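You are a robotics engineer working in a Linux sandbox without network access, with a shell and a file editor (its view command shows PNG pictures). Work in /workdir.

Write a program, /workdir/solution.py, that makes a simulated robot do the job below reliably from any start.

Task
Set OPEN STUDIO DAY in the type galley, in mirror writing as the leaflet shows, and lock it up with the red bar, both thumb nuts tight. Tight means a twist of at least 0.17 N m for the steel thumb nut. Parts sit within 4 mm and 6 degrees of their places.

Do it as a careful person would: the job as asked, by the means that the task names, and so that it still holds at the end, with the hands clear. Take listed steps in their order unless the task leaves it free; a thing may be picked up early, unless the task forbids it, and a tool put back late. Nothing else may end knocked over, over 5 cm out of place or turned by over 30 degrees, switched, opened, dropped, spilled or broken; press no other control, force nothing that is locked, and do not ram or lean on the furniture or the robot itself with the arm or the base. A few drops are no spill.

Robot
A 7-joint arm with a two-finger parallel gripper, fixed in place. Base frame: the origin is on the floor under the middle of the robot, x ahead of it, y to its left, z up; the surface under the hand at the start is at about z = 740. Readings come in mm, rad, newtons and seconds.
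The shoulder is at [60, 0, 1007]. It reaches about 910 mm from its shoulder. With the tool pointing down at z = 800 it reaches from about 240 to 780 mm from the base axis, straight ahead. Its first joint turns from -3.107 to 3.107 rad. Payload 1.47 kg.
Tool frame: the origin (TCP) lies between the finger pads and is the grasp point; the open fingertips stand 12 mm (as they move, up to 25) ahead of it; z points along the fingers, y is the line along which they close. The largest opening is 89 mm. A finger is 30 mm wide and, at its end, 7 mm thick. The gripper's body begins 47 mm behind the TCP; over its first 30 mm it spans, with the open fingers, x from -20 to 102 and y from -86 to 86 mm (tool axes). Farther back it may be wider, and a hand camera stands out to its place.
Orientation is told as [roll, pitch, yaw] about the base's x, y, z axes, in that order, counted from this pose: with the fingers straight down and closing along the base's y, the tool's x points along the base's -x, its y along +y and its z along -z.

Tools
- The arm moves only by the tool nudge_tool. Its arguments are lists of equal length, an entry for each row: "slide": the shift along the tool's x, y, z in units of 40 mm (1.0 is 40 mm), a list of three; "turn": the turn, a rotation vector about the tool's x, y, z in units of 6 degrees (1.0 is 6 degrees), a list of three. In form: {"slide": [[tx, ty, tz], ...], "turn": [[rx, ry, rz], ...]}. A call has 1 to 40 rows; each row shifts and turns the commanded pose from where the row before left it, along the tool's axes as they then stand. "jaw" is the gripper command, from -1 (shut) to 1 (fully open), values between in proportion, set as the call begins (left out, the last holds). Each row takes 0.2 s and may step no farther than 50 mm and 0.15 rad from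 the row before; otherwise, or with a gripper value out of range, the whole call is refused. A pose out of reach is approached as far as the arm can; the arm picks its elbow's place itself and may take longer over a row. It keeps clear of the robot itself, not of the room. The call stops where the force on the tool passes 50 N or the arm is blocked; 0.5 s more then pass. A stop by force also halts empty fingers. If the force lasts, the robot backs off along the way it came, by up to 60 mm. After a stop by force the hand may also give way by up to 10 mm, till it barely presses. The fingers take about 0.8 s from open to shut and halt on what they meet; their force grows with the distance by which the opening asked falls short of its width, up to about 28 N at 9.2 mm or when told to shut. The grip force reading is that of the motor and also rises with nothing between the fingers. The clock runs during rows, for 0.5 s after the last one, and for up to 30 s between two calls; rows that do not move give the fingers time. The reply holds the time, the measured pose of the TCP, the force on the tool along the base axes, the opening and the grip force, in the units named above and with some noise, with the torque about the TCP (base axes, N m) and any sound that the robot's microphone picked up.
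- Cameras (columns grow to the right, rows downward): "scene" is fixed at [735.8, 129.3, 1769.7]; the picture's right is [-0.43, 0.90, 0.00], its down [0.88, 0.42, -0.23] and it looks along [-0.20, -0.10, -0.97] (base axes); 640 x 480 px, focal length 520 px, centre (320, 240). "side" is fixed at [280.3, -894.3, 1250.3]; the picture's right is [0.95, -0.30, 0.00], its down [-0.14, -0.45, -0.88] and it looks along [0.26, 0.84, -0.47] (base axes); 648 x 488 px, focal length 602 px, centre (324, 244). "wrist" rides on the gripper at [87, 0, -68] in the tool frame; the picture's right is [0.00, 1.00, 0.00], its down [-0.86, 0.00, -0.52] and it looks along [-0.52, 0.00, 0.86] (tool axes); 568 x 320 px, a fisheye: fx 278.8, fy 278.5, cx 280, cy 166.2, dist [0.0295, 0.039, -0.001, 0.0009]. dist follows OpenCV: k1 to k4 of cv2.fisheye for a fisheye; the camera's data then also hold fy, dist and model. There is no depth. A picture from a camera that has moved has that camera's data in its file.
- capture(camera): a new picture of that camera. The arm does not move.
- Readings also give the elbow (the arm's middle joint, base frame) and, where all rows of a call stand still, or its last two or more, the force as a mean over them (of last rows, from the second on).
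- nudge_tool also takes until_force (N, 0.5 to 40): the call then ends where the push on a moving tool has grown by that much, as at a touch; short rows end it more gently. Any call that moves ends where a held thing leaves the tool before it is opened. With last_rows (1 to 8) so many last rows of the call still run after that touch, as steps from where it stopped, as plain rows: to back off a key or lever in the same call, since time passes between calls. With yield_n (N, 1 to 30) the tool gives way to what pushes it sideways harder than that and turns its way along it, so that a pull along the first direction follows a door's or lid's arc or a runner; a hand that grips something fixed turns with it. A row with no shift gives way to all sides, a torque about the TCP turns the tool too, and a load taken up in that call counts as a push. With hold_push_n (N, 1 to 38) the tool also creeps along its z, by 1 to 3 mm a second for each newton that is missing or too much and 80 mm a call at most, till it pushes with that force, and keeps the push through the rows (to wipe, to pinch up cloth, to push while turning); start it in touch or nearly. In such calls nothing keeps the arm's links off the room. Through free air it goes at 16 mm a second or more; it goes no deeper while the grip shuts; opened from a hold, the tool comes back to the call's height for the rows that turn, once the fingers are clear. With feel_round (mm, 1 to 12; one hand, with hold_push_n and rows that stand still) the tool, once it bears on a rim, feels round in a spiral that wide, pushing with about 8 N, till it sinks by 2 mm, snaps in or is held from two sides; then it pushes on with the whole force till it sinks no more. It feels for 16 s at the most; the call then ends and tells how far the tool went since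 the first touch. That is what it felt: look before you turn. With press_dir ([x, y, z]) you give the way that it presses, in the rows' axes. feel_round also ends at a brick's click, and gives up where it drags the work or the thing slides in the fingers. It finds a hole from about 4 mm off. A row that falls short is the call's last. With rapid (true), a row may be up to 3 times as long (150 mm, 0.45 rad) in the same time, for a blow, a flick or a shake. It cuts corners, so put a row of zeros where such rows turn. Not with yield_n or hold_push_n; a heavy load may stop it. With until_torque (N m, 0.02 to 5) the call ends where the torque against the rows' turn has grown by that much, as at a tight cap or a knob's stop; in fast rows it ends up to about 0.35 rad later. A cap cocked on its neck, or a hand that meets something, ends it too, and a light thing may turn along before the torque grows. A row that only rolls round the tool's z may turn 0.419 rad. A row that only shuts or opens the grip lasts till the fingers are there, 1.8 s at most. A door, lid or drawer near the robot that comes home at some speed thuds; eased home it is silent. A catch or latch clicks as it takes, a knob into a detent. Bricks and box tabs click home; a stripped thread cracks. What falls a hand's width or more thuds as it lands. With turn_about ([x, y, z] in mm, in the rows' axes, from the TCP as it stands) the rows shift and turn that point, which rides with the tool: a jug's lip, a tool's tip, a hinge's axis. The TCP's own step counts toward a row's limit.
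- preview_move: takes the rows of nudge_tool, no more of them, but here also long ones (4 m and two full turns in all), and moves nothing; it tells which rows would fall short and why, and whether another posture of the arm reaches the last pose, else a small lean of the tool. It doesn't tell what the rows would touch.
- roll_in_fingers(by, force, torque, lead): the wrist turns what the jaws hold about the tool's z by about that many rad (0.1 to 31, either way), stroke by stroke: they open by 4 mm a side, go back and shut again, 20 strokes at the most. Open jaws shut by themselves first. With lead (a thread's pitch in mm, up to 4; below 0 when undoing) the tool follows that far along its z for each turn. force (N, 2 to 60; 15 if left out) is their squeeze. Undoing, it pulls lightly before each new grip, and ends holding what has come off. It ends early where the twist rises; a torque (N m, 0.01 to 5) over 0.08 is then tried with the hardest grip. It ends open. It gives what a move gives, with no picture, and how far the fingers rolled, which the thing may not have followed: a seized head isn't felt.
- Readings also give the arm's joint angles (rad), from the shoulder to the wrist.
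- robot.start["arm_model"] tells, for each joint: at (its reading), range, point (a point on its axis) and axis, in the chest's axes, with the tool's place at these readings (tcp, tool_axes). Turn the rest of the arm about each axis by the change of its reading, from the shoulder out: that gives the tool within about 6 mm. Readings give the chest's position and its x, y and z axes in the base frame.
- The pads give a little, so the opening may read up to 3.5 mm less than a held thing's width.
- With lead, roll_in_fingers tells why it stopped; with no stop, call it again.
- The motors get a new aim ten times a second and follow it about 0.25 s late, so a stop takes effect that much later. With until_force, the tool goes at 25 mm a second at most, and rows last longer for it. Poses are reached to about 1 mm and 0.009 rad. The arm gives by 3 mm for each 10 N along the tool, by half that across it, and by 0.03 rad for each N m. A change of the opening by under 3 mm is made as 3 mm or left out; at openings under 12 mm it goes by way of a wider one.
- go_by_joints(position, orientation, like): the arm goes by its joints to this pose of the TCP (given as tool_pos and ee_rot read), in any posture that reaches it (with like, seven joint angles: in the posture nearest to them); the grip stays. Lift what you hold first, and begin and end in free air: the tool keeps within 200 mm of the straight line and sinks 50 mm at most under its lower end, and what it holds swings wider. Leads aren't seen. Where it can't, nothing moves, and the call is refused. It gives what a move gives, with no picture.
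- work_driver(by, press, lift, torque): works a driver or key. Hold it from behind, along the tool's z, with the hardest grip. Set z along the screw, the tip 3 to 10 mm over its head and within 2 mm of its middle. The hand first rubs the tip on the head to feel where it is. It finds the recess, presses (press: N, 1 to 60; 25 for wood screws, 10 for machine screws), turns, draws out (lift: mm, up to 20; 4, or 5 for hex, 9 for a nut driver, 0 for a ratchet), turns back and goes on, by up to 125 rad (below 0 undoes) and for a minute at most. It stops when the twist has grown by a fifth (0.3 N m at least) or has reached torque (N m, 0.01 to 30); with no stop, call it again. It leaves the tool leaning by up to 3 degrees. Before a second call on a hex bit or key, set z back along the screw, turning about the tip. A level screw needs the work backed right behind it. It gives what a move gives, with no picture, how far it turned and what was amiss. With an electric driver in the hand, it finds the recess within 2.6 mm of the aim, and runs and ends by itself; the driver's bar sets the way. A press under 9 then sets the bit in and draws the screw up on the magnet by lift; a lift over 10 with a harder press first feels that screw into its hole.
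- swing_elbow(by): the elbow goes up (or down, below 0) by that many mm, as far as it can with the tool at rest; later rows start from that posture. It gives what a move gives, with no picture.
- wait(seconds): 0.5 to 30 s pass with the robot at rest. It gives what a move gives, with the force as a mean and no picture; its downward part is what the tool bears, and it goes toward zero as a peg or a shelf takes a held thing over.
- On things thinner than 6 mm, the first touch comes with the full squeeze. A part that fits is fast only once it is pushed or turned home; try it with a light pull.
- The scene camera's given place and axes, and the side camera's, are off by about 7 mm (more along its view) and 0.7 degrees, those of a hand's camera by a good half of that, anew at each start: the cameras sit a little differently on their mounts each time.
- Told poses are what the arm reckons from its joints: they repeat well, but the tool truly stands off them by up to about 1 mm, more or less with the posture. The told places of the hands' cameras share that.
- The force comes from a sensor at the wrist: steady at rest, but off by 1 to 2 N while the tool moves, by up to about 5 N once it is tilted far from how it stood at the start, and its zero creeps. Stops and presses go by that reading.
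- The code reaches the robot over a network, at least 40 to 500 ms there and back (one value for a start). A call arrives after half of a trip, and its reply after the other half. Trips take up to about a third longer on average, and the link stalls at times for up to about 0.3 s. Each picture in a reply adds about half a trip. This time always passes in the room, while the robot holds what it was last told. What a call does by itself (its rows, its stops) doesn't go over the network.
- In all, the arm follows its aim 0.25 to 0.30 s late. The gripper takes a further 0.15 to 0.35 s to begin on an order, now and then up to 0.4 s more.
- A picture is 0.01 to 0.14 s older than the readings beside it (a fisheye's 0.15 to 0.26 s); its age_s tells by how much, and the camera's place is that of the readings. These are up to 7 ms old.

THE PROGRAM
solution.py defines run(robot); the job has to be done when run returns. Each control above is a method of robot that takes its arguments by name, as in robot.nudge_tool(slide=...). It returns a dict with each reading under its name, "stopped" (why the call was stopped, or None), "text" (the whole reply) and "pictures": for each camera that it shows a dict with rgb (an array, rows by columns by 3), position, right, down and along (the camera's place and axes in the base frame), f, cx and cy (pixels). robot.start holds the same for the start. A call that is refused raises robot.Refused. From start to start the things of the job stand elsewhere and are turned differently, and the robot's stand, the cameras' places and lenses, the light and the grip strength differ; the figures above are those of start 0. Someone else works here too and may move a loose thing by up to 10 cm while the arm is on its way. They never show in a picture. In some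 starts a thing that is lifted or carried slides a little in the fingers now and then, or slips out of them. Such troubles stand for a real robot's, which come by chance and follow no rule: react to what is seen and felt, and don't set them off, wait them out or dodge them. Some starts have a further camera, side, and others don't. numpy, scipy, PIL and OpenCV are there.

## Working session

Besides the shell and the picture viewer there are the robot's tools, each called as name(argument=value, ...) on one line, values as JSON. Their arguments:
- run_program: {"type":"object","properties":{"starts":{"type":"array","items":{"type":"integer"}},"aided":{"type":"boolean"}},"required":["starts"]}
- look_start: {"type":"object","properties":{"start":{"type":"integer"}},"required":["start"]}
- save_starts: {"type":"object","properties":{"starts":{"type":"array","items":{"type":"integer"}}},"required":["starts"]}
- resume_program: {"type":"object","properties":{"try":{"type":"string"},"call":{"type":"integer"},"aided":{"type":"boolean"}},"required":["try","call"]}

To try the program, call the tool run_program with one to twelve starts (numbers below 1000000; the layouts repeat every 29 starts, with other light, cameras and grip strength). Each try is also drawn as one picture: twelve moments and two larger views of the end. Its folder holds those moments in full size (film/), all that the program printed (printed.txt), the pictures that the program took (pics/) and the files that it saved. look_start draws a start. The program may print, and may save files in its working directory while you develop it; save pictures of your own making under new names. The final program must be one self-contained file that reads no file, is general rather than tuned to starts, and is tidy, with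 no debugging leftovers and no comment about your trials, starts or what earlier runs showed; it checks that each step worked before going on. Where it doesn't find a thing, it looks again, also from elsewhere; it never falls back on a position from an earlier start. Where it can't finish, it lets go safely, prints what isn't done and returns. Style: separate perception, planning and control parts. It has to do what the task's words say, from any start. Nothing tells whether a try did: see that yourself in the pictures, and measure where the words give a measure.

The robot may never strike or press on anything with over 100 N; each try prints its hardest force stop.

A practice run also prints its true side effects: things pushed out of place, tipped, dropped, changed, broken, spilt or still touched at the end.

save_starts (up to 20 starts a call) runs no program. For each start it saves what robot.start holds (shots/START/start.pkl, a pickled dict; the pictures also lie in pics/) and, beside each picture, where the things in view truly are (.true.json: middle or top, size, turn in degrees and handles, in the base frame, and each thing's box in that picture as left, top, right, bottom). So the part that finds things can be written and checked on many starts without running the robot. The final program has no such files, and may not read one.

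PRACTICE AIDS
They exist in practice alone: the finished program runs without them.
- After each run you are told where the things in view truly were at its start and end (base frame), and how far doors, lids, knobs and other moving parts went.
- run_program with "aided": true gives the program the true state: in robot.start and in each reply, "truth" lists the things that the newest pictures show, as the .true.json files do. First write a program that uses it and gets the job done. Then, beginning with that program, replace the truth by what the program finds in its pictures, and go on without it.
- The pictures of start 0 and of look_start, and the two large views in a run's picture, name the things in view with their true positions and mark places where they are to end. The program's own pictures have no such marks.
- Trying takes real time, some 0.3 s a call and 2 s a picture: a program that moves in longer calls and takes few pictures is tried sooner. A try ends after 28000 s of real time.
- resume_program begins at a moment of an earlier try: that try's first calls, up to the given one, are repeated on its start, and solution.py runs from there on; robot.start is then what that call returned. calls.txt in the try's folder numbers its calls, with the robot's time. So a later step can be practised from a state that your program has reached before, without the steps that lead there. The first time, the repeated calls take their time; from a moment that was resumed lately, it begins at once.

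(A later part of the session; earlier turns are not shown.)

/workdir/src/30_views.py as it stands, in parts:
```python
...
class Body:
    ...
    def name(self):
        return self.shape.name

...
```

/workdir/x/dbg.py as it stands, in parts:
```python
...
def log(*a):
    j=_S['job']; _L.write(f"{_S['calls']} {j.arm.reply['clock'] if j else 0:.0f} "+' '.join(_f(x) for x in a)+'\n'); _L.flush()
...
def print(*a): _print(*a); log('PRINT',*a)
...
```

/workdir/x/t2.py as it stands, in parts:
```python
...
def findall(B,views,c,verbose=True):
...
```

```bash
cd /workdir && cat > final.sh <<'EOF'
cd /workdir; cat src/*.py | grep -v '^ *log(' > x/final.py; python x/lint.py x/final.py
EOF
cat > x/lint.py <<'EOF'
import ast,sys,re,collections,builtins,symtable
src=open(sys.argv[1]).read(); tree=ast.parse(src)
words=collections.Counter(re.findall(r'[A-Za-z_]\w*',src))
for n in ast.walk(tree):
    if isinstance(n,(ast.FunctionDef,ast.ClassDef)) and words[n.name]<2 and not n.name.startswith('__'): print('unused def',n.name)
    if isinstance(n,ast.FunctionDef):
        st={m.id for m in ast.walk(n) if isinstance(m,ast.Name) and isinstance(m.ctx,ast.Store)}|{a.arg for a in n.args.args}
        ld={m.id for m in ast.walk(n) if isinstance(m,ast.Name) and isinstance(m.ctx,ast.Load)}
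        for v in st-ld-{'_','self'}: print('unused local',n.name,v)
loads={m.id for m in ast.walk(tree) if isinstance(m,ast.Name) and isinstance(m.ctx,ast.Load)}
top=symtable.symtable(src,'f','exec'); names={s.get_name() for s in top.get_symbols() if s.is_assigned() or s.is_imported() or s.is_namespace()}
for v in names-loads-{'run'}: print('unused global',v)
def walk(t):
    for s in t.get_symbols():
        if s.is_global() and s.get_name() not in names and not hasattr(builtins,s.get_name()): print('undefined',t.get_name(),s.get_name())
    for c in t.get_children(): walk(c)
walk(top)
st={m.attr for m in ast.walk(tree) if isinstance(m,ast.Attribute) and isinstance(m.ctx,ast.Store)}
ld={m.attr for m in ast.walk(tree) if isinstance(m,ast.Attribute) and isinstance(m.ctx,ast.Load)}
print('write-only attributes',st-ld)
L=src.split('\n'); print(len(L),'lines; over 120:',sum(len(l)>120 for l in L),'over 130:',sum(len(l)>130 for l in L))
EOF
bash final.sh; awk 'length>120{print FILENAME":"FNR": "$0}' src/*.py | grep -v ' log('
```

```text
unused local edges spacing
write-only attributes {'limits'}
2664 lines; over 120: 32 over 130: 6
src/32_fitting.py:129:         contrast = sum(side * sample(brightness, camera.project(camera.mount.local(points + side * by * outward))).sum(1)
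src/32_fitting.py:151:                     normal, pull = normal + slope.T @ (slope - own @ step[:, 1:]), pull + slope.T @ (miss - own @ step[:, 0])
src/36_bench.py:82:         return not self.flat or wrongness(self.shape, upper_face(self.pose.R)) > 0 or own.edges < 0.6 or rival > 0.9 * own.score
src/36_bench.py:146:         mats = [fit(Body(BOARD, pose @ Pose(turn)), views, SLIDING, (20, 14, 8, 5, 3, 2), self.parts) for turn in spins(2, math.pi)]
src/36_bench.py:204:         level = Pose(rotation(Z * bearing(self.galley.pose.R[:, 0])), np.r_[self.galley.pose.p[:2], self.table + BED_THICKNESS])
src/36_bench.py:241:         spots = [part.pose([x, 0, 0]) + Z * 18 for part in beneath for x in spaced(part.shape.low[0], part.shape.high[0], 45)]
src/36_bench.py:245:             found = [part for part in found if part and part.readings[name].edges > 0.48 and part.readings[name].score > 400]
src/36_bench.py:274:             p = np.array([[*place[:2], level + rest_height(shape, axes)] for axes, level in zip(R, itertools.cycle(levels))])
src/36_bench.py:288:         best = weigh(body for _, body in guesses + sorted(runners_up, key=lambda guess: -guess[0])[:15 if NUT in shapes else 7])
src/36_bench.py:300:         enough = edges > 0.45 if body.shape is NUT else edges > 0.35 and colour > np.clip(0.65 - edges, 0.03, 0.2) * area
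src/36_bench.py:343:         colour, area = colour_support(Body(part.shape, pose), views, unexplained_pixels(views, self._near(part, others)))
src/36_bench.py:347:         if edges < (0.3 if part.slot else 0.42) or (part.shape is not NUT and area > 100 and colour < np.clip(0.65 - edges, 0, 0.15) * area):
src/36_bench.py:394:                              (itertools.product((0, -5, 5, -10, 10), (0, -4, 4, 8), np.arange(-3, 4) * 1.5 * tilt, [0]), 0.02)):
src/36_bench.py:395:             slid = refit(part, [view], freedom, others, [freedom @ slide for slide in slides], (part.pose, hold * firmness))
src/42_clearance.py:44:     gaps = [np.maximum(body.shape.low - local, local - body.shape.high) for body in bodies for local in [body.pose.local(points)]]
src/46_planner.py:51:         tried = [*poses, *(pose @ Pose(None, -STANDOFF * Z) for pose in poses), *(pose.shifted(Z * 55) for pose in poses)]
src/46_planner.py:66:             vias = [Pose(tool_axes(yaw_and_lean(end.R)[0]), np.r_[frame([-40, 0.8 * frame.local(end.p)[1], 0])[:2], end.p[2]])
src/46_planner.py:85:             if clearance(rig, poses, self.obstacles(without)).min() > 3 and np.isfinite(self.kinematics.strain(poses)).all():
src/46_planner.py:114:         choices = [Grip(Pose(axes, -25 * axes[:, 2]), 0, skew=skew) for axes in grip_axes(part) if wanted(axes) for skew in skews]
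src/46_planner.py:134:         count = sum(length(like.p) < 50 and like.p[2] > -1.2 and min(abs(like.R[1, 1]), like.R[2, 2]) > 0.99 for like in likes)
src/46_planner.py:181:         return np.min([clearance(rig, [self.bench.galley.pose @ Pose(turn, end + Z * height) @ grip.hold for grip in grips], obstacles)
src/46_planner.py:187:             costs += [np.inf if NUT.high[2] - grip.hold([0, 0, fingertip(grip.width)])[2] > NUT_GRIP_DEPTH else 0 for grip in grips]
src/46_planner.py:190:         return costs + self.kinematics.strain([self.bench.galley.pose @ Pose(turn, self.landing(slot)[0]) @ grips[0].hold])
src/46_planner.py:252:             level = [np.ptp(self.bench.ground(goal(margin[0].shape.corners))) == 0 and self._on_table(goal(shape.corners)) for goal in goals]
src/46_planner.py:301:             costs = self.ease(bare_hand(grips[0].width, ROLLING_SPREAD), poses, [part]) + np.where(self.in_reach(poses), 0, np.inf)
src/50_arm.py:55:         self.aim = self.pose @ Pose(rotation(unit(turn) * min(length(turn), 0.004)), unit(off.p) * min(length(off.p), 0.5))
src/52_scout.py:43:             if length(arm.pose.p - place) > 150 or not arm.go_by_joints(Pose(tool_axes(yaw_and_lean(goal.R)[0]), place)):
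src/54_hand.py:272:             return Pose(tool_axes(yaw), nut.pose.p + Z * (NUT.high[2] - NUT_GRIP_DEPTH + 0.8 + fingertip(2 * NUT_RADIUS)))
src/54_hand.py:276:         if bench.track_galley([view]) is False or not bench.confirm(nut, [view]) or length(bench.offset(nut)[0][:2]) > 3:
src/56_job.py:74:         part = max(loose or strays, key=lambda part: (part in strays, self.was_laid(part), bench.frame.local(part.pose.p)[1]))
src/56_job.py:107:         plans = itertools.chain([tipping], (planner.relaying(part, righting) for righting in ([1, 0] if wrong else [0])),
src/56_job.py:133:         self.attempt(self.arm.move, self.arm.aim.shifted(Z * np.clip(self.bench.table + 200 - self.arm.aim.p[2], 0, 120)))
```

```bash
cd /workdir && cat src/10_geometry.py src/20_solids.py src/30_views.py src/40_kinematics.py
```

```text
# =============================================================================
# Geometry
# =============================================================================

X, Y, Z = np.eye(3)
POINTING_DOWN = np.diag([-1.0, 1.0, -1.0])
QUARTER_TURNS = np.rint(Rotation.create_group("O").as_matrix())


def unit(v):
    v = np.asarray(v, float)
    return v / np.maximum(np.linalg.norm(v, axis=-1, keepdims=True), 1e-12)


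def dot(a, b):
    return np.einsum("...i,...i->...", a, b)


def length(v):
    return float(np.linalg.norm(v))


def wrap(angle):
    return (angle + math.pi) % math.tau - math.pi


def rotation(vector):
    return cv2.Rodrigues(np.asarray(vector, float))[0]


def rotation_vector(matrix):
    return Rotation.from_matrix(matrix).as_rotvec()


def rotation_between(a, b):
    """The shortest rotation that takes direction a to direction b."""
    axis = np.cross(a, b)
    if length(axis) < 1e-9 and np.dot(a, b) < 0:
        return rotation(unit(np.cross(a, X if abs(a[0]) < 0.9 else Y)) * math.pi)
    return rotation(unit(axis) * math.atan2(length(axis), np.dot(a, b)))


def angle_between(a, b):
    return math.acos(np.clip(np.dot(unit(a), unit(b)), -1, 1))


def bearing(v):
    return math.atan2(v[1], v[0])


def heading(angle):
    return np.array([math.cos(angle), math.sin(angle), 0.0])


class Pose:
    """A rigid placement: axes R (as columns) and origin p."""

    def __init__(self, R=None, p=(0, 0, 0)):
        self.R = np.eye(3) if R is None else np.array(R, float)
        self.p = np.array(p, float)

    def __matmul__(self, other):
        return Pose(self.R @ other.R, self.R @ other.p + self.p)

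    def __call__(self, points):
        return np.asarray(points, float) @ self.R.T + self.p

    def inverse(self):
        return Pose(self.R.T, -self.R.T @ self.p)

    def local(self, points):
        return (np.asarray(points, float) - self.p) @ self.R

    def shifted(self, by):
        return Pose(self.R, self.p + by)

    def turned(self, vector, about=None):
        about = self.p if about is None else about
        turn = rotation(vector)
        return Pose(turn @ self.R, about + turn @ (self.p - about))

    def distance(self, other):
        """Separation from another pose, as (mm, rad)."""
        return length(self.p - other.p), length(rotation_vector(self.R.T @ other.R))

    def is_near(self, other, off=1.5, turned=0.01):
        return bool(np.all(np.less(self.distance(other), (off, turned))))


def tool_axes(yaw, lean=(0, 0, 0)):
    """Tool axes turned by yaw from the rest pose, then leant by a level rotation vector."""
    return rotation(lean) @ rotation(Z * yaw) @ POINTING_DOWN


def yaw_and_lean(axes):
    lean = rotation_between(-Z, axes[:, 2])
    return bearing((lean.T @ axes @ POINTING_DOWN)[:, 0]), rotation_vector(lean)


# =============================================================================
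# Solid models: what a thing looks like from any side
# =============================================================================

PLAIN, WOOD, INK, BROWN, RED, BRASS, MAT, STEEL, DARK, PAPER, PRINT = MATERIALS = range(11)

EDGE = np.dtype([("point", float, 3), ("along", float, 3), ("face", float, 3), ("other", float, 3),
                 ("margin", float), ("material", int), ("weight", float)])


def edge_samples(points, face, inward, other, material, margin=0.0, weight=1.0):
    """Points on a border of a face. They show where both `face` and `other` face the eye."""
    samples = np.zeros(len(points), EDGE)
    samples["point"], samples["face"], samples["other"] = points, face, other
    samples["along"] = np.cross(face, inward)
    samples["margin"], samples["material"], samples["weight"] = margin, material, weight
    return samples


def corner_samples(points, a, b, material, crease=0.5):
    """A right-angled edge between faces a and b: as the outline of either, or as a crease."""
    return [edge_samples(points, a, -b, -b, material), edge_samples(points, b, -a, -a, material),
            edge_samples(points, a, -b, b, PLAIN, 0.15, crease)]


def spaced(low, high, spacing):
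    count = max(2, round((high - low) / spacing))
    return low + (high - low) * (np.arange(count) + 0.5) / count


def ring(count):
    angles = np.arange(count) * math.tau / count
    return np.stack([np.cos(angles), np.sin(angles), np.zeros(count)], 1)


class Block:
    def __init__(self, low, high, material=PLAIN):
        self.low, self.high = np.minimum(low, high) * 1.0, np.maximum(low, high) * 1.0
        self.material = material

    def edges(self, spacing):
        found, axes = [], np.eye(3)
        for i, j, k in ((0, 1, 2), (1, 2, 0), (2, 0, 1)):
            line = np.outer(spaced(self.low[i], self.high[i], spacing), axes[i])
            for a, b in itertools.product((axes[j], -axes[j]), (axes[k], -axes[k])):
                corner = np.where(a + b > 0, self.high, self.low) * np.abs(a + b)
                found += corner_samples(corner + line, a, b, self.material)
        return found

    def span(self, origin, ray):
        """Where rays enter and leave the bounding box."""
        a, b = (self.low - origin) / ray, (self.high - origin) / ray
        near, far = np.minimum(a, b), np.maximum(a, b)
        return (np.maximum(np.maximum(near[:, 0], near[:, 1]), np.maximum(near[:, 2], 0)),
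                np.minimum(np.minimum(far[:, 0], far[:, 1]), far[:, 2]))

    def trace(self, origin, ray):
        enter, leave = self.span(origin, ray)
        return np.where(enter < leave, enter, np.inf)


class Drum(Block):
    """An upright cylinder."""

    def __init__(self, x, y, radius, bottom, top, material=PLAIN):
        super().__init__([x - radius, y - radius, bottom], [x + radius, y + radius, top], material)
        self.centre, self.radius = np.array([x, y, 0.0]), radius

    def edges(self, spacing):
        found, out = [], ring(max(8, round(math.tau * self.radius / spacing)))
        for z, cap in ((self.low[2], -Z), (self.high[2], Z)):
            rim = self.centre + out * self.radius + z * Z
            found += corner_samples(rim, cap, out, self.material, crease=1.0)
        out = ring(32)
        before, after = (out @ rotation(Z * side * math.pi / 32) for side in (1, -1))
        for z in spaced(self.low[2], self.high[2], spacing):
            side, onward = self.centre + out * self.radius + z * Z, np.cross(Z, out)
            found += [edge_samples(side, after, onward, -before, self.material),
                      edge_samples(side, before, -onward, -after, self.material)]
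        return found

    def trace(self, origin, ray):
        enter, leave = self.span(origin, ray)
        flat, offset = ray[:, :2], (origin - self.centre)[..., :2]
        a, b = dot(flat, flat), dot(flat, offset)
        root = np.sqrt(np.maximum(b * b - a * (dot(offset, offset) - self.radius ** 2), 0))
        enter, leave = np.maximum(enter, (-b - root) / a), np.minimum(leave, (-b + root) / a)
        return np.where(enter < leave, enter, np.inf)


class Bore(Drum):
    """A hole right through a part, which shows as a dark disc at either end."""

    def __init__(self, x, radius, depth):
        super().__init__(x, 0, radius, -depth / 2 - 0.05, depth / 2 + 0.05, DARK)

    def edges(self, spacing):
        out = ring(14)
        return [edge_samples(self.centre + out * self.radius + z * Z, cap, -out, cap, DARK, 0.25, 1.5)
                for z, cap in ((self.low[2], -Z), (self.high[2], Z))]


class Relief(Block):
    """A raised letter face. Its outlines run with the ink on their left."""

    CELL, CELLS = 0.25, 200

    def __init__(self, outlines, bottom, top):
        corners = np.vstack(outlines)
        super().__init__(np.r_[corners.min(0), bottom], np.r_[corners.max(0), top], INK)
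        self.outlines = outlines
        self.mask = np.zeros((self.CELLS, self.CELLS), np.uint8)
        cells = [np.int32((line / self.CELL + self.CELLS / 2 - 0.5) * 16) for line in outlines]
        cv2.fillPoly(self.mask, cells, 1, shift=4)

    def edges(self, spacing):
        found = []
        for line in self.outlines:
            line = np.c_[line, np.zeros(len(line))]
            sides = np.roll(line, -1, 0) - line
            ends = np.cumsum(np.linalg.norm(sides, axis=1))
            at = spaced(0, ends[-1], spacing)
            side = np.searchsorted(ends, at)
            way = unit(sides[side])
            points, out = (line + sides)[side] - way * (ends[side] - at)[:, None], np.cross(way, Z)
            found += [edge_samples(points + self.high[2] * Z, Z, -out, -out, INK),
                      edge_samples(points + self.low[2] * Z, out, Z, Z, INK)]
        return found

    def trace(self, origin, ray):
        enter, leave = self.span(origin, ray)
        hit, inside = np.full(len(enter), np.inf), np.nonzero(enter < leave)[0]
        origin = np.broadcast_to(origin, ray.shape)[inside, :2]
        for share in (0.98, 0.66, 0.33, 0.02):
            depth = enter[inside] + (leave - enter)[inside] * share
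            cell = np.int32((origin + ray[inside, :2] * depth[:, None]) / self.CELL + self.CELLS / 2)
            hit[inside] = np.where(self.mask[cell[:, 1], cell[:, 0]], depth, hit[inside])
        return hit


class Shape:
    """A rigid thing made of solids; `spacing` is that of the marks by which it is recognised."""

    def __init__(self, name, solids, spacing=3.5):
        self.name, self.solids, self.spacing = name, solids, spacing
        self.material = solids[0].material
        self.low = np.min([solid.low for solid in solids], 0)
        self.high = np.max([solid.high for solid in solids], 0)
        self.size = self.high - self.low
        self.corners = np.array(list(itertools.product(*zip(self.low, self.high))))
        self.radius = float(np.linalg.norm(self.corners, axis=1).max())

    def edges(self):
        return np.concatenate([edge for solid in self.solids for edge in solid.edges(self.spacing)])

    def probes(self):
        """Points spread over the telling parts of the surface: places, normals and materials."""
        origins, rays = [], []
        for i, j, k in ((0, 1, 2), (1, 2, 0), (2, 0, 1)):
            grid = np.meshgrid(*(spaced(self.low[n], self.high[n], 1.2 * self.spacing) for n in (j, k)))
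            for start, way in ((self.low[i] - 1, 1), (self.high[i] + 1, -1)):
                origin = np.zeros((grid[0].size, 3))
                origin[:, i], origin[:, j], origin[:, k] = start, grid[0].ravel(), grid[1].ravel()
                origins.append(origin)
                rays.append(np.tile(np.eye(3)[i] * way, (len(origin), 1)))
        origins, rays = np.vstack(origins), np.vstack(rays)
        depth, material = self.trace(origins, rays)
        hit = material != PLAIN
        return origins[hit] + rays[hit] * depth[hit, None], -rays[hit], material[hit]

    def trace(self, origin, ray):
        """Distance to the first hit and its material, for rays in the thing's own axes."""
        depth, material, ray = np.inf, PLAIN, ray + 1e-9
        for solid in self.solids:
            hit = solid.trace(origin, ray)
            material = np.where(hit < depth, solid.material, material)
            depth = np.minimum(depth, hit)
        return depth, material


# =============================================================================
# Perception: pictures
# =============================================================================

LUMA = np.float32([0.3, 0.55, 0.15])
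HUES = {WOOD: (24, 15, 0.3), BROWN: (60, 15, 0.24), RED: (88, 14, 0.6), BRASS: (8, 9, 0.5), MAT: (-80, 30, 0.12)}
STANDS_OUT = np.zeros((len(MATERIALS), 3), np.float32)
STANDS_OUT[[WOOD, INK, BROWN, RED, BRASS, MAT, DARK]] = [
    [1, 0, -1], [-1, 0, 1], [0.72, -1, 0], [0.8, -1, 0], [0.5, 0.5, -1], [-1, 0.5, -0.5], -LUMA]
EDGE_BINS = 8


def ramp(value, low, high):
    return np.clip((value - low) / (high - low), 0, 1)


def blur(image, sigma):
    return cv2.GaussianBlur(image, (0, 0), sigma)


def sample(image, uv):
    uv = uv.astype(np.float32)
    return cv2.remap(image, uv[..., 0], uv[..., 1], cv2.INTER_LINEAR, borderMode=cv2.BORDER_REPLICATE)


def likeness(colour, material):
    """From 0 to 1: how well each pixel's hue and saturation suit a coloured material."""
    logs = np.log(colour + 6)
    red, yellow = logs[..., 0] - logs[..., 1], logs[..., 1] - logs[..., 2]
    hue, spread, saturation = HUES[material]
    miss = (np.degrees(np.arctan2(red, yellow)) - hue) / spread
    return np.exp(-0.25 * miss ** 4) * ramp(np.hypot(red, yellow), saturation / 2, saturation)


class Camera:
    """A lens, its white balance, and its place on whatever carries it."""

    def __init__(self, picture, carrier):
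        self.focal = np.array([picture["f"], picture.get("fy", picture["f"])])
        self.centre = np.array([picture["cx"], picture["cy"]])
        self.distortion = picture.get("dist")
        self.size = np.array(picture["rgb"].shape[1::-1])
        axes = Rotation.from_matrix(np.array([picture[key] for key in ("right", "down", "along")]).T)
        self.mount = carrier.inverse() @ Pose(axes.as_matrix(), picture["position"])
        pixels = picture["rgb"].reshape(-1, 3).astype(np.float32) + 1
        pixels = pixels[pixels.max(1) < 250]
        pale = pixels[pixels.min(1) >= np.percentile(pixels.min(1), 75)]
        self.balance = np.median(pale[:, 1:2] / pale, 0)

    def _spread(self, angle):
        """Distance from the picture's centre, in focal lengths, of a ray at this angle."""
        if self.distortion is None:
            return np.tan(np.minimum(angle, 1.5))
        return angle * np.polyval([*self.distortion[::-1], 1], angle * angle)

    def project(self, points):
        off_axis = np.hypot(points[..., 0], points[..., 1]) + 1e-9
        spread = self._spread(np.arctan2(off_axis, points[..., 2]))
        return points[..., :2] * (spread / off_axis)[..., None] * self.focal + self.centre

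    def rays(self):
        plane = (np.stack(np.meshgrid(*map(np.arange, self.size)), -1) - self.centre) / self.focal
        angles = np.linspace(0, 1.4, 500)
        angle = np.interp(np.linalg.norm(plane, axis=-1), self._spread(angles), angles)
        return np.dstack([unit(plane) * np.sin(angle)[..., None], np.cos(angle)])


@dataclass(eq=False)
class Body:
    shape: Shape
    pose: Pose

    @property
    def name(self):
        return self.shape.name

    @property
    def corners(self):
        return self.pose(self.shape.corners)


class View:
    """One picture, with the pose of the tool and the opening of the hand when it was taken."""

    def __init__(self, camera, picture, tool=None, opening=None):
        self.camera, self.tool, self.opening = camera, tool or Pose(), opening
        self.colour = picture["rgb"].astype(np.float32) * camera.balance
        self._evidence = {}

    @property
    def pose(self):
        return self.tool @ self.camera.mount

    def project(self, points):
        return self.camera.project(self.pose.local(points))

    def render(self, body, margin=0):
        """The window of the picture round a body, with the body's depth and material there."""
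        shares = np.array(list(itertools.product(np.linspace(0, 1, 5), repeat=3)))
        uv = self.project(body.pose(body.shape.low + body.shape.size * shares))
        low = np.clip(uv.min(0) - 2 - margin, 0, self.camera.size).astype(int)
        high = np.clip(uv.max(0) + 3 + margin, 0, self.camera.size).astype(int)
        window = np.s_[low[1]:high[1], low[0]:high[0]]
        eye, rays = body.pose.inverse() @ self.pose, self.camera.rays[window]
        depth, material = body.shape.trace(eye.p, rays.reshape(-1, 3) @ eye.R.T)
        return window, depth.reshape(rays.shape[:2]), material.reshape(rays.shape[:2])

    def depths(self, bodies, margin):
        """Distance to the nearest of the bodies at each pixel, their outlines grown by a margin."""
        nearest = np.full(self.colour.shape[:2], 1e6, np.float32)
        for body in bodies:
            window, depth, _ = self.render(body)
            nearest[window] = np.minimum(nearest[window], depth)
        return cv2.erode(nearest, np.ones((2 * margin + 1,) * 2, np.uint8))

    def hand_depth(self):
        return self.depths([] if self.opening is None else [Body(fingers(self.opening), self.tool)], 2)

    def shows(self, points):
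        """Which points lie within the picture and are not behind the hand."""
        uv, depth = self.project(points), self.hand_depth
        pixel = np.clip(np.rint(uv), 0, self.camera.size - 1).astype(int)
        inside = np.all((uv > 2) & (uv < self.camera.size - 3), -1)
        return inside & (depth[pixel[..., 1], pixel[..., 0]] > np.linalg.norm(points - self.pose.p, axis=-1))

    def evidence(self, material):
        """From -1 to 1: how much each pixel speaks for a material."""
        if material not in self._evidence:
            self._evidence[material] = self._weigh(material).astype(np.float32)
        return self._evidence[material]

    def _weigh(self, material):
        colour = blur(self.colour, 0.6)
        if material in (WOOD, INK):
            wooden = likeness(colour, WOOD)
            yellow = np.maximum(colour[..., 0] - colour[..., 2], 0)
            nearby = cv2.dilate(yellow * (wooden > 0.5), np.ones((17, 17), np.uint8))
            share = yellow / (nearby + 3)
            if material == WOOD:
                return 2 * wooden * ramp(share, 0.2, 0.5) - 1
            return 1.6 * (1 - ramp(share, 0.3, 0.7)) * (1 - likeness(colour, MAT)) * (nearby > 8) - 1
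        if material in HUES:
            return 2 * likeness(colour, material) - 1
        if material == STEEL:
            return 0.3 - 0.65 * (np.max([self.evidence(coloured) for coloured in HUES], 0) + 1)
        luma, size = colour @ LUMA, 19 if material == DARK else 61
        surroundings = cv2.morphologyEx(luma, cv2.MORPH_CLOSE, np.ones((size, size), np.uint8))
        dark = 1 - ramp(luma / (surroundings + 1), 0.6, 0.9)
        return {DARK: 2 * dark - 1, PRINT: dark, PAPER: -0.5 * dark}[material]


# =============================================================================
# Planning: the arm
# =============================================================================


class Kinematics:
    """Joint angles for tool poses, with the elbow held at its highest."""

    ELBOW_SWING, ELBOW, ELBOW_RANGE = 2, 3, (0.7, 3.02)

    def __init__(self, start):
        model = start["arm_model"]
        chest = Pose(np.array(start["chest axes"]).T, start["chest position"])
        self.rest = np.array(model["at"])
        self.limits = np.array(model["range"])
        self.points = chest(model["point"])
        self.axes = unit(np.array(model["axis"]) @ chest.R.T)
        self.tool = chest @ Pose(np.array(model["tool_axes"]).T, model["tcp"])
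        self.shoulder = self.points[0]

    def forward(self, q):
        """Tool axes and places, and the joints' axes and places, for rows of joint angles."""
        R, p = np.tile(np.eye(3), (len(q), 1, 1)), np.zeros((len(q), 3))
        axes, points = [], []
        for axis, point, angle in zip(self.axes, self.points, (q - self.rest).T):
            axes.append(R @ axis)
            points.append(R @ point + p)
            R = R @ Rotation.from_rotvec(np.outer(angle, axis)).as_matrix()
            p = points[-1] - R @ point
        return R @ self.tool.R, R @ self.tool.p + p, np.stack(axes, 1), np.stack(points, 1)

    def solve(self, poses):
        """Joint angles for each pose, and whether they reach it."""
        goal_R = np.array([pose.R for pose in poses])
        goal_p = np.array([pose.p for pose in poses])
        q = np.tile([0.0, 0.3, 0.0, 1.8, 0.0, 1.0, 0.0], (len(poses), 1))
        q[:, 0] = [bearing(pose.p - 200 * pose.R[:, 2] - self.shoulder) for pose in poses]
        q[:, 6] = [wrap(base + math.pi - yaw_and_lean(R)[0]) for base, R in zip(q[:, 0], goal_R)]
        for _ in range(25):
            R, p, axes, points = self.forward(q)
            turn = Rotation.from_matrix(goal_R @ R.transpose(0, 2, 1)).as_rotvec()
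            error = np.hstack([(goal_p - p) / 300, turn])
            if np.abs(error).max() < 1e-3:
                break
            J = np.concatenate([np.cross(axes, p[:, None] - points) / 300, axes], 2)
            J[:, self.ELBOW_SWING] = 0
            gain = np.linalg.solve(J.transpose(0, 2, 1) @ J + 1e-4 * np.eye(6), error[..., None])
            step = (J @ gain)[..., 0]
            q += step / np.maximum(1, np.abs(step).max(1, keepdims=True) / 0.4)
        q[:, 6] = wrap(q[:, 6])
        return q, np.abs(error).max(1) < 3e-3

    def strain(self, poses):
        """How awkward each pose is for the arm: 0 is easy, infinite is out of the question."""
        q, reached = self.solve(poses)
        elbow, forearm, wrist, roll = q[:, self.ELBOW], np.abs(q[:, 4]), q[:, 5], np.abs(q[:, 6])
        possible = (reached & (elbow == np.clip(elbow, *self.ELBOW_RANGE)) & (forearm < 2.2) & (wrist < 2.8)
                    & (wrist > 0.1 + 0.2 * np.minimum(forearm, 1.0)) & (np.abs(q[:, 1]) < 1.7) & (roll < 3.0))
        cost = (2.0 * np.maximum(0, 1.0 - elbow) + 3.0 * np.maximum(0, 0.5 - wrist)
                + 2.5 * np.maximum(0, roll - 2.6) + 0.5 * np.maximum(0, forearm - 1.0))
        return np.where(possible, cost, np.inf)

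    def path(self, start, goal, step, roll=None):
        """Poses along the straight way to the goal, turning the way that the last joint allows."""
        (yaw, lean), (goal_yaw, goal_lean) = yaw_and_lean(start.R), yaw_and_lean(goal.R)
        turn = wrap(goal_yaw - yaw)
        swing = wrap(bearing(goal.p - self.shoulder) - bearing(start.p - self.shoulder))
        if abs(turn - swing) > 0.05:
            first, last = self.solve([start, goal])[0][:, 6]
            first = first if roll is None else roll + wrap(first - roll)
            last = first + swing - turn + wrap(last - first - swing + turn)
            if abs(last) > math.pi + 0.1:
                turn += math.copysign(math.tau, last)
        count = math.ceil(max(length(goal.p - start.p) / step, (abs(turn) + length(goal_lean - lean)) / 0.14, 1))
        return [Pose(tool_axes(yaw + turn * t, lean + (goal_lean - lean) * t), start.p + (goal.p - start.p) * t)
                for t in np.arange(1, count + 1) / count]
```

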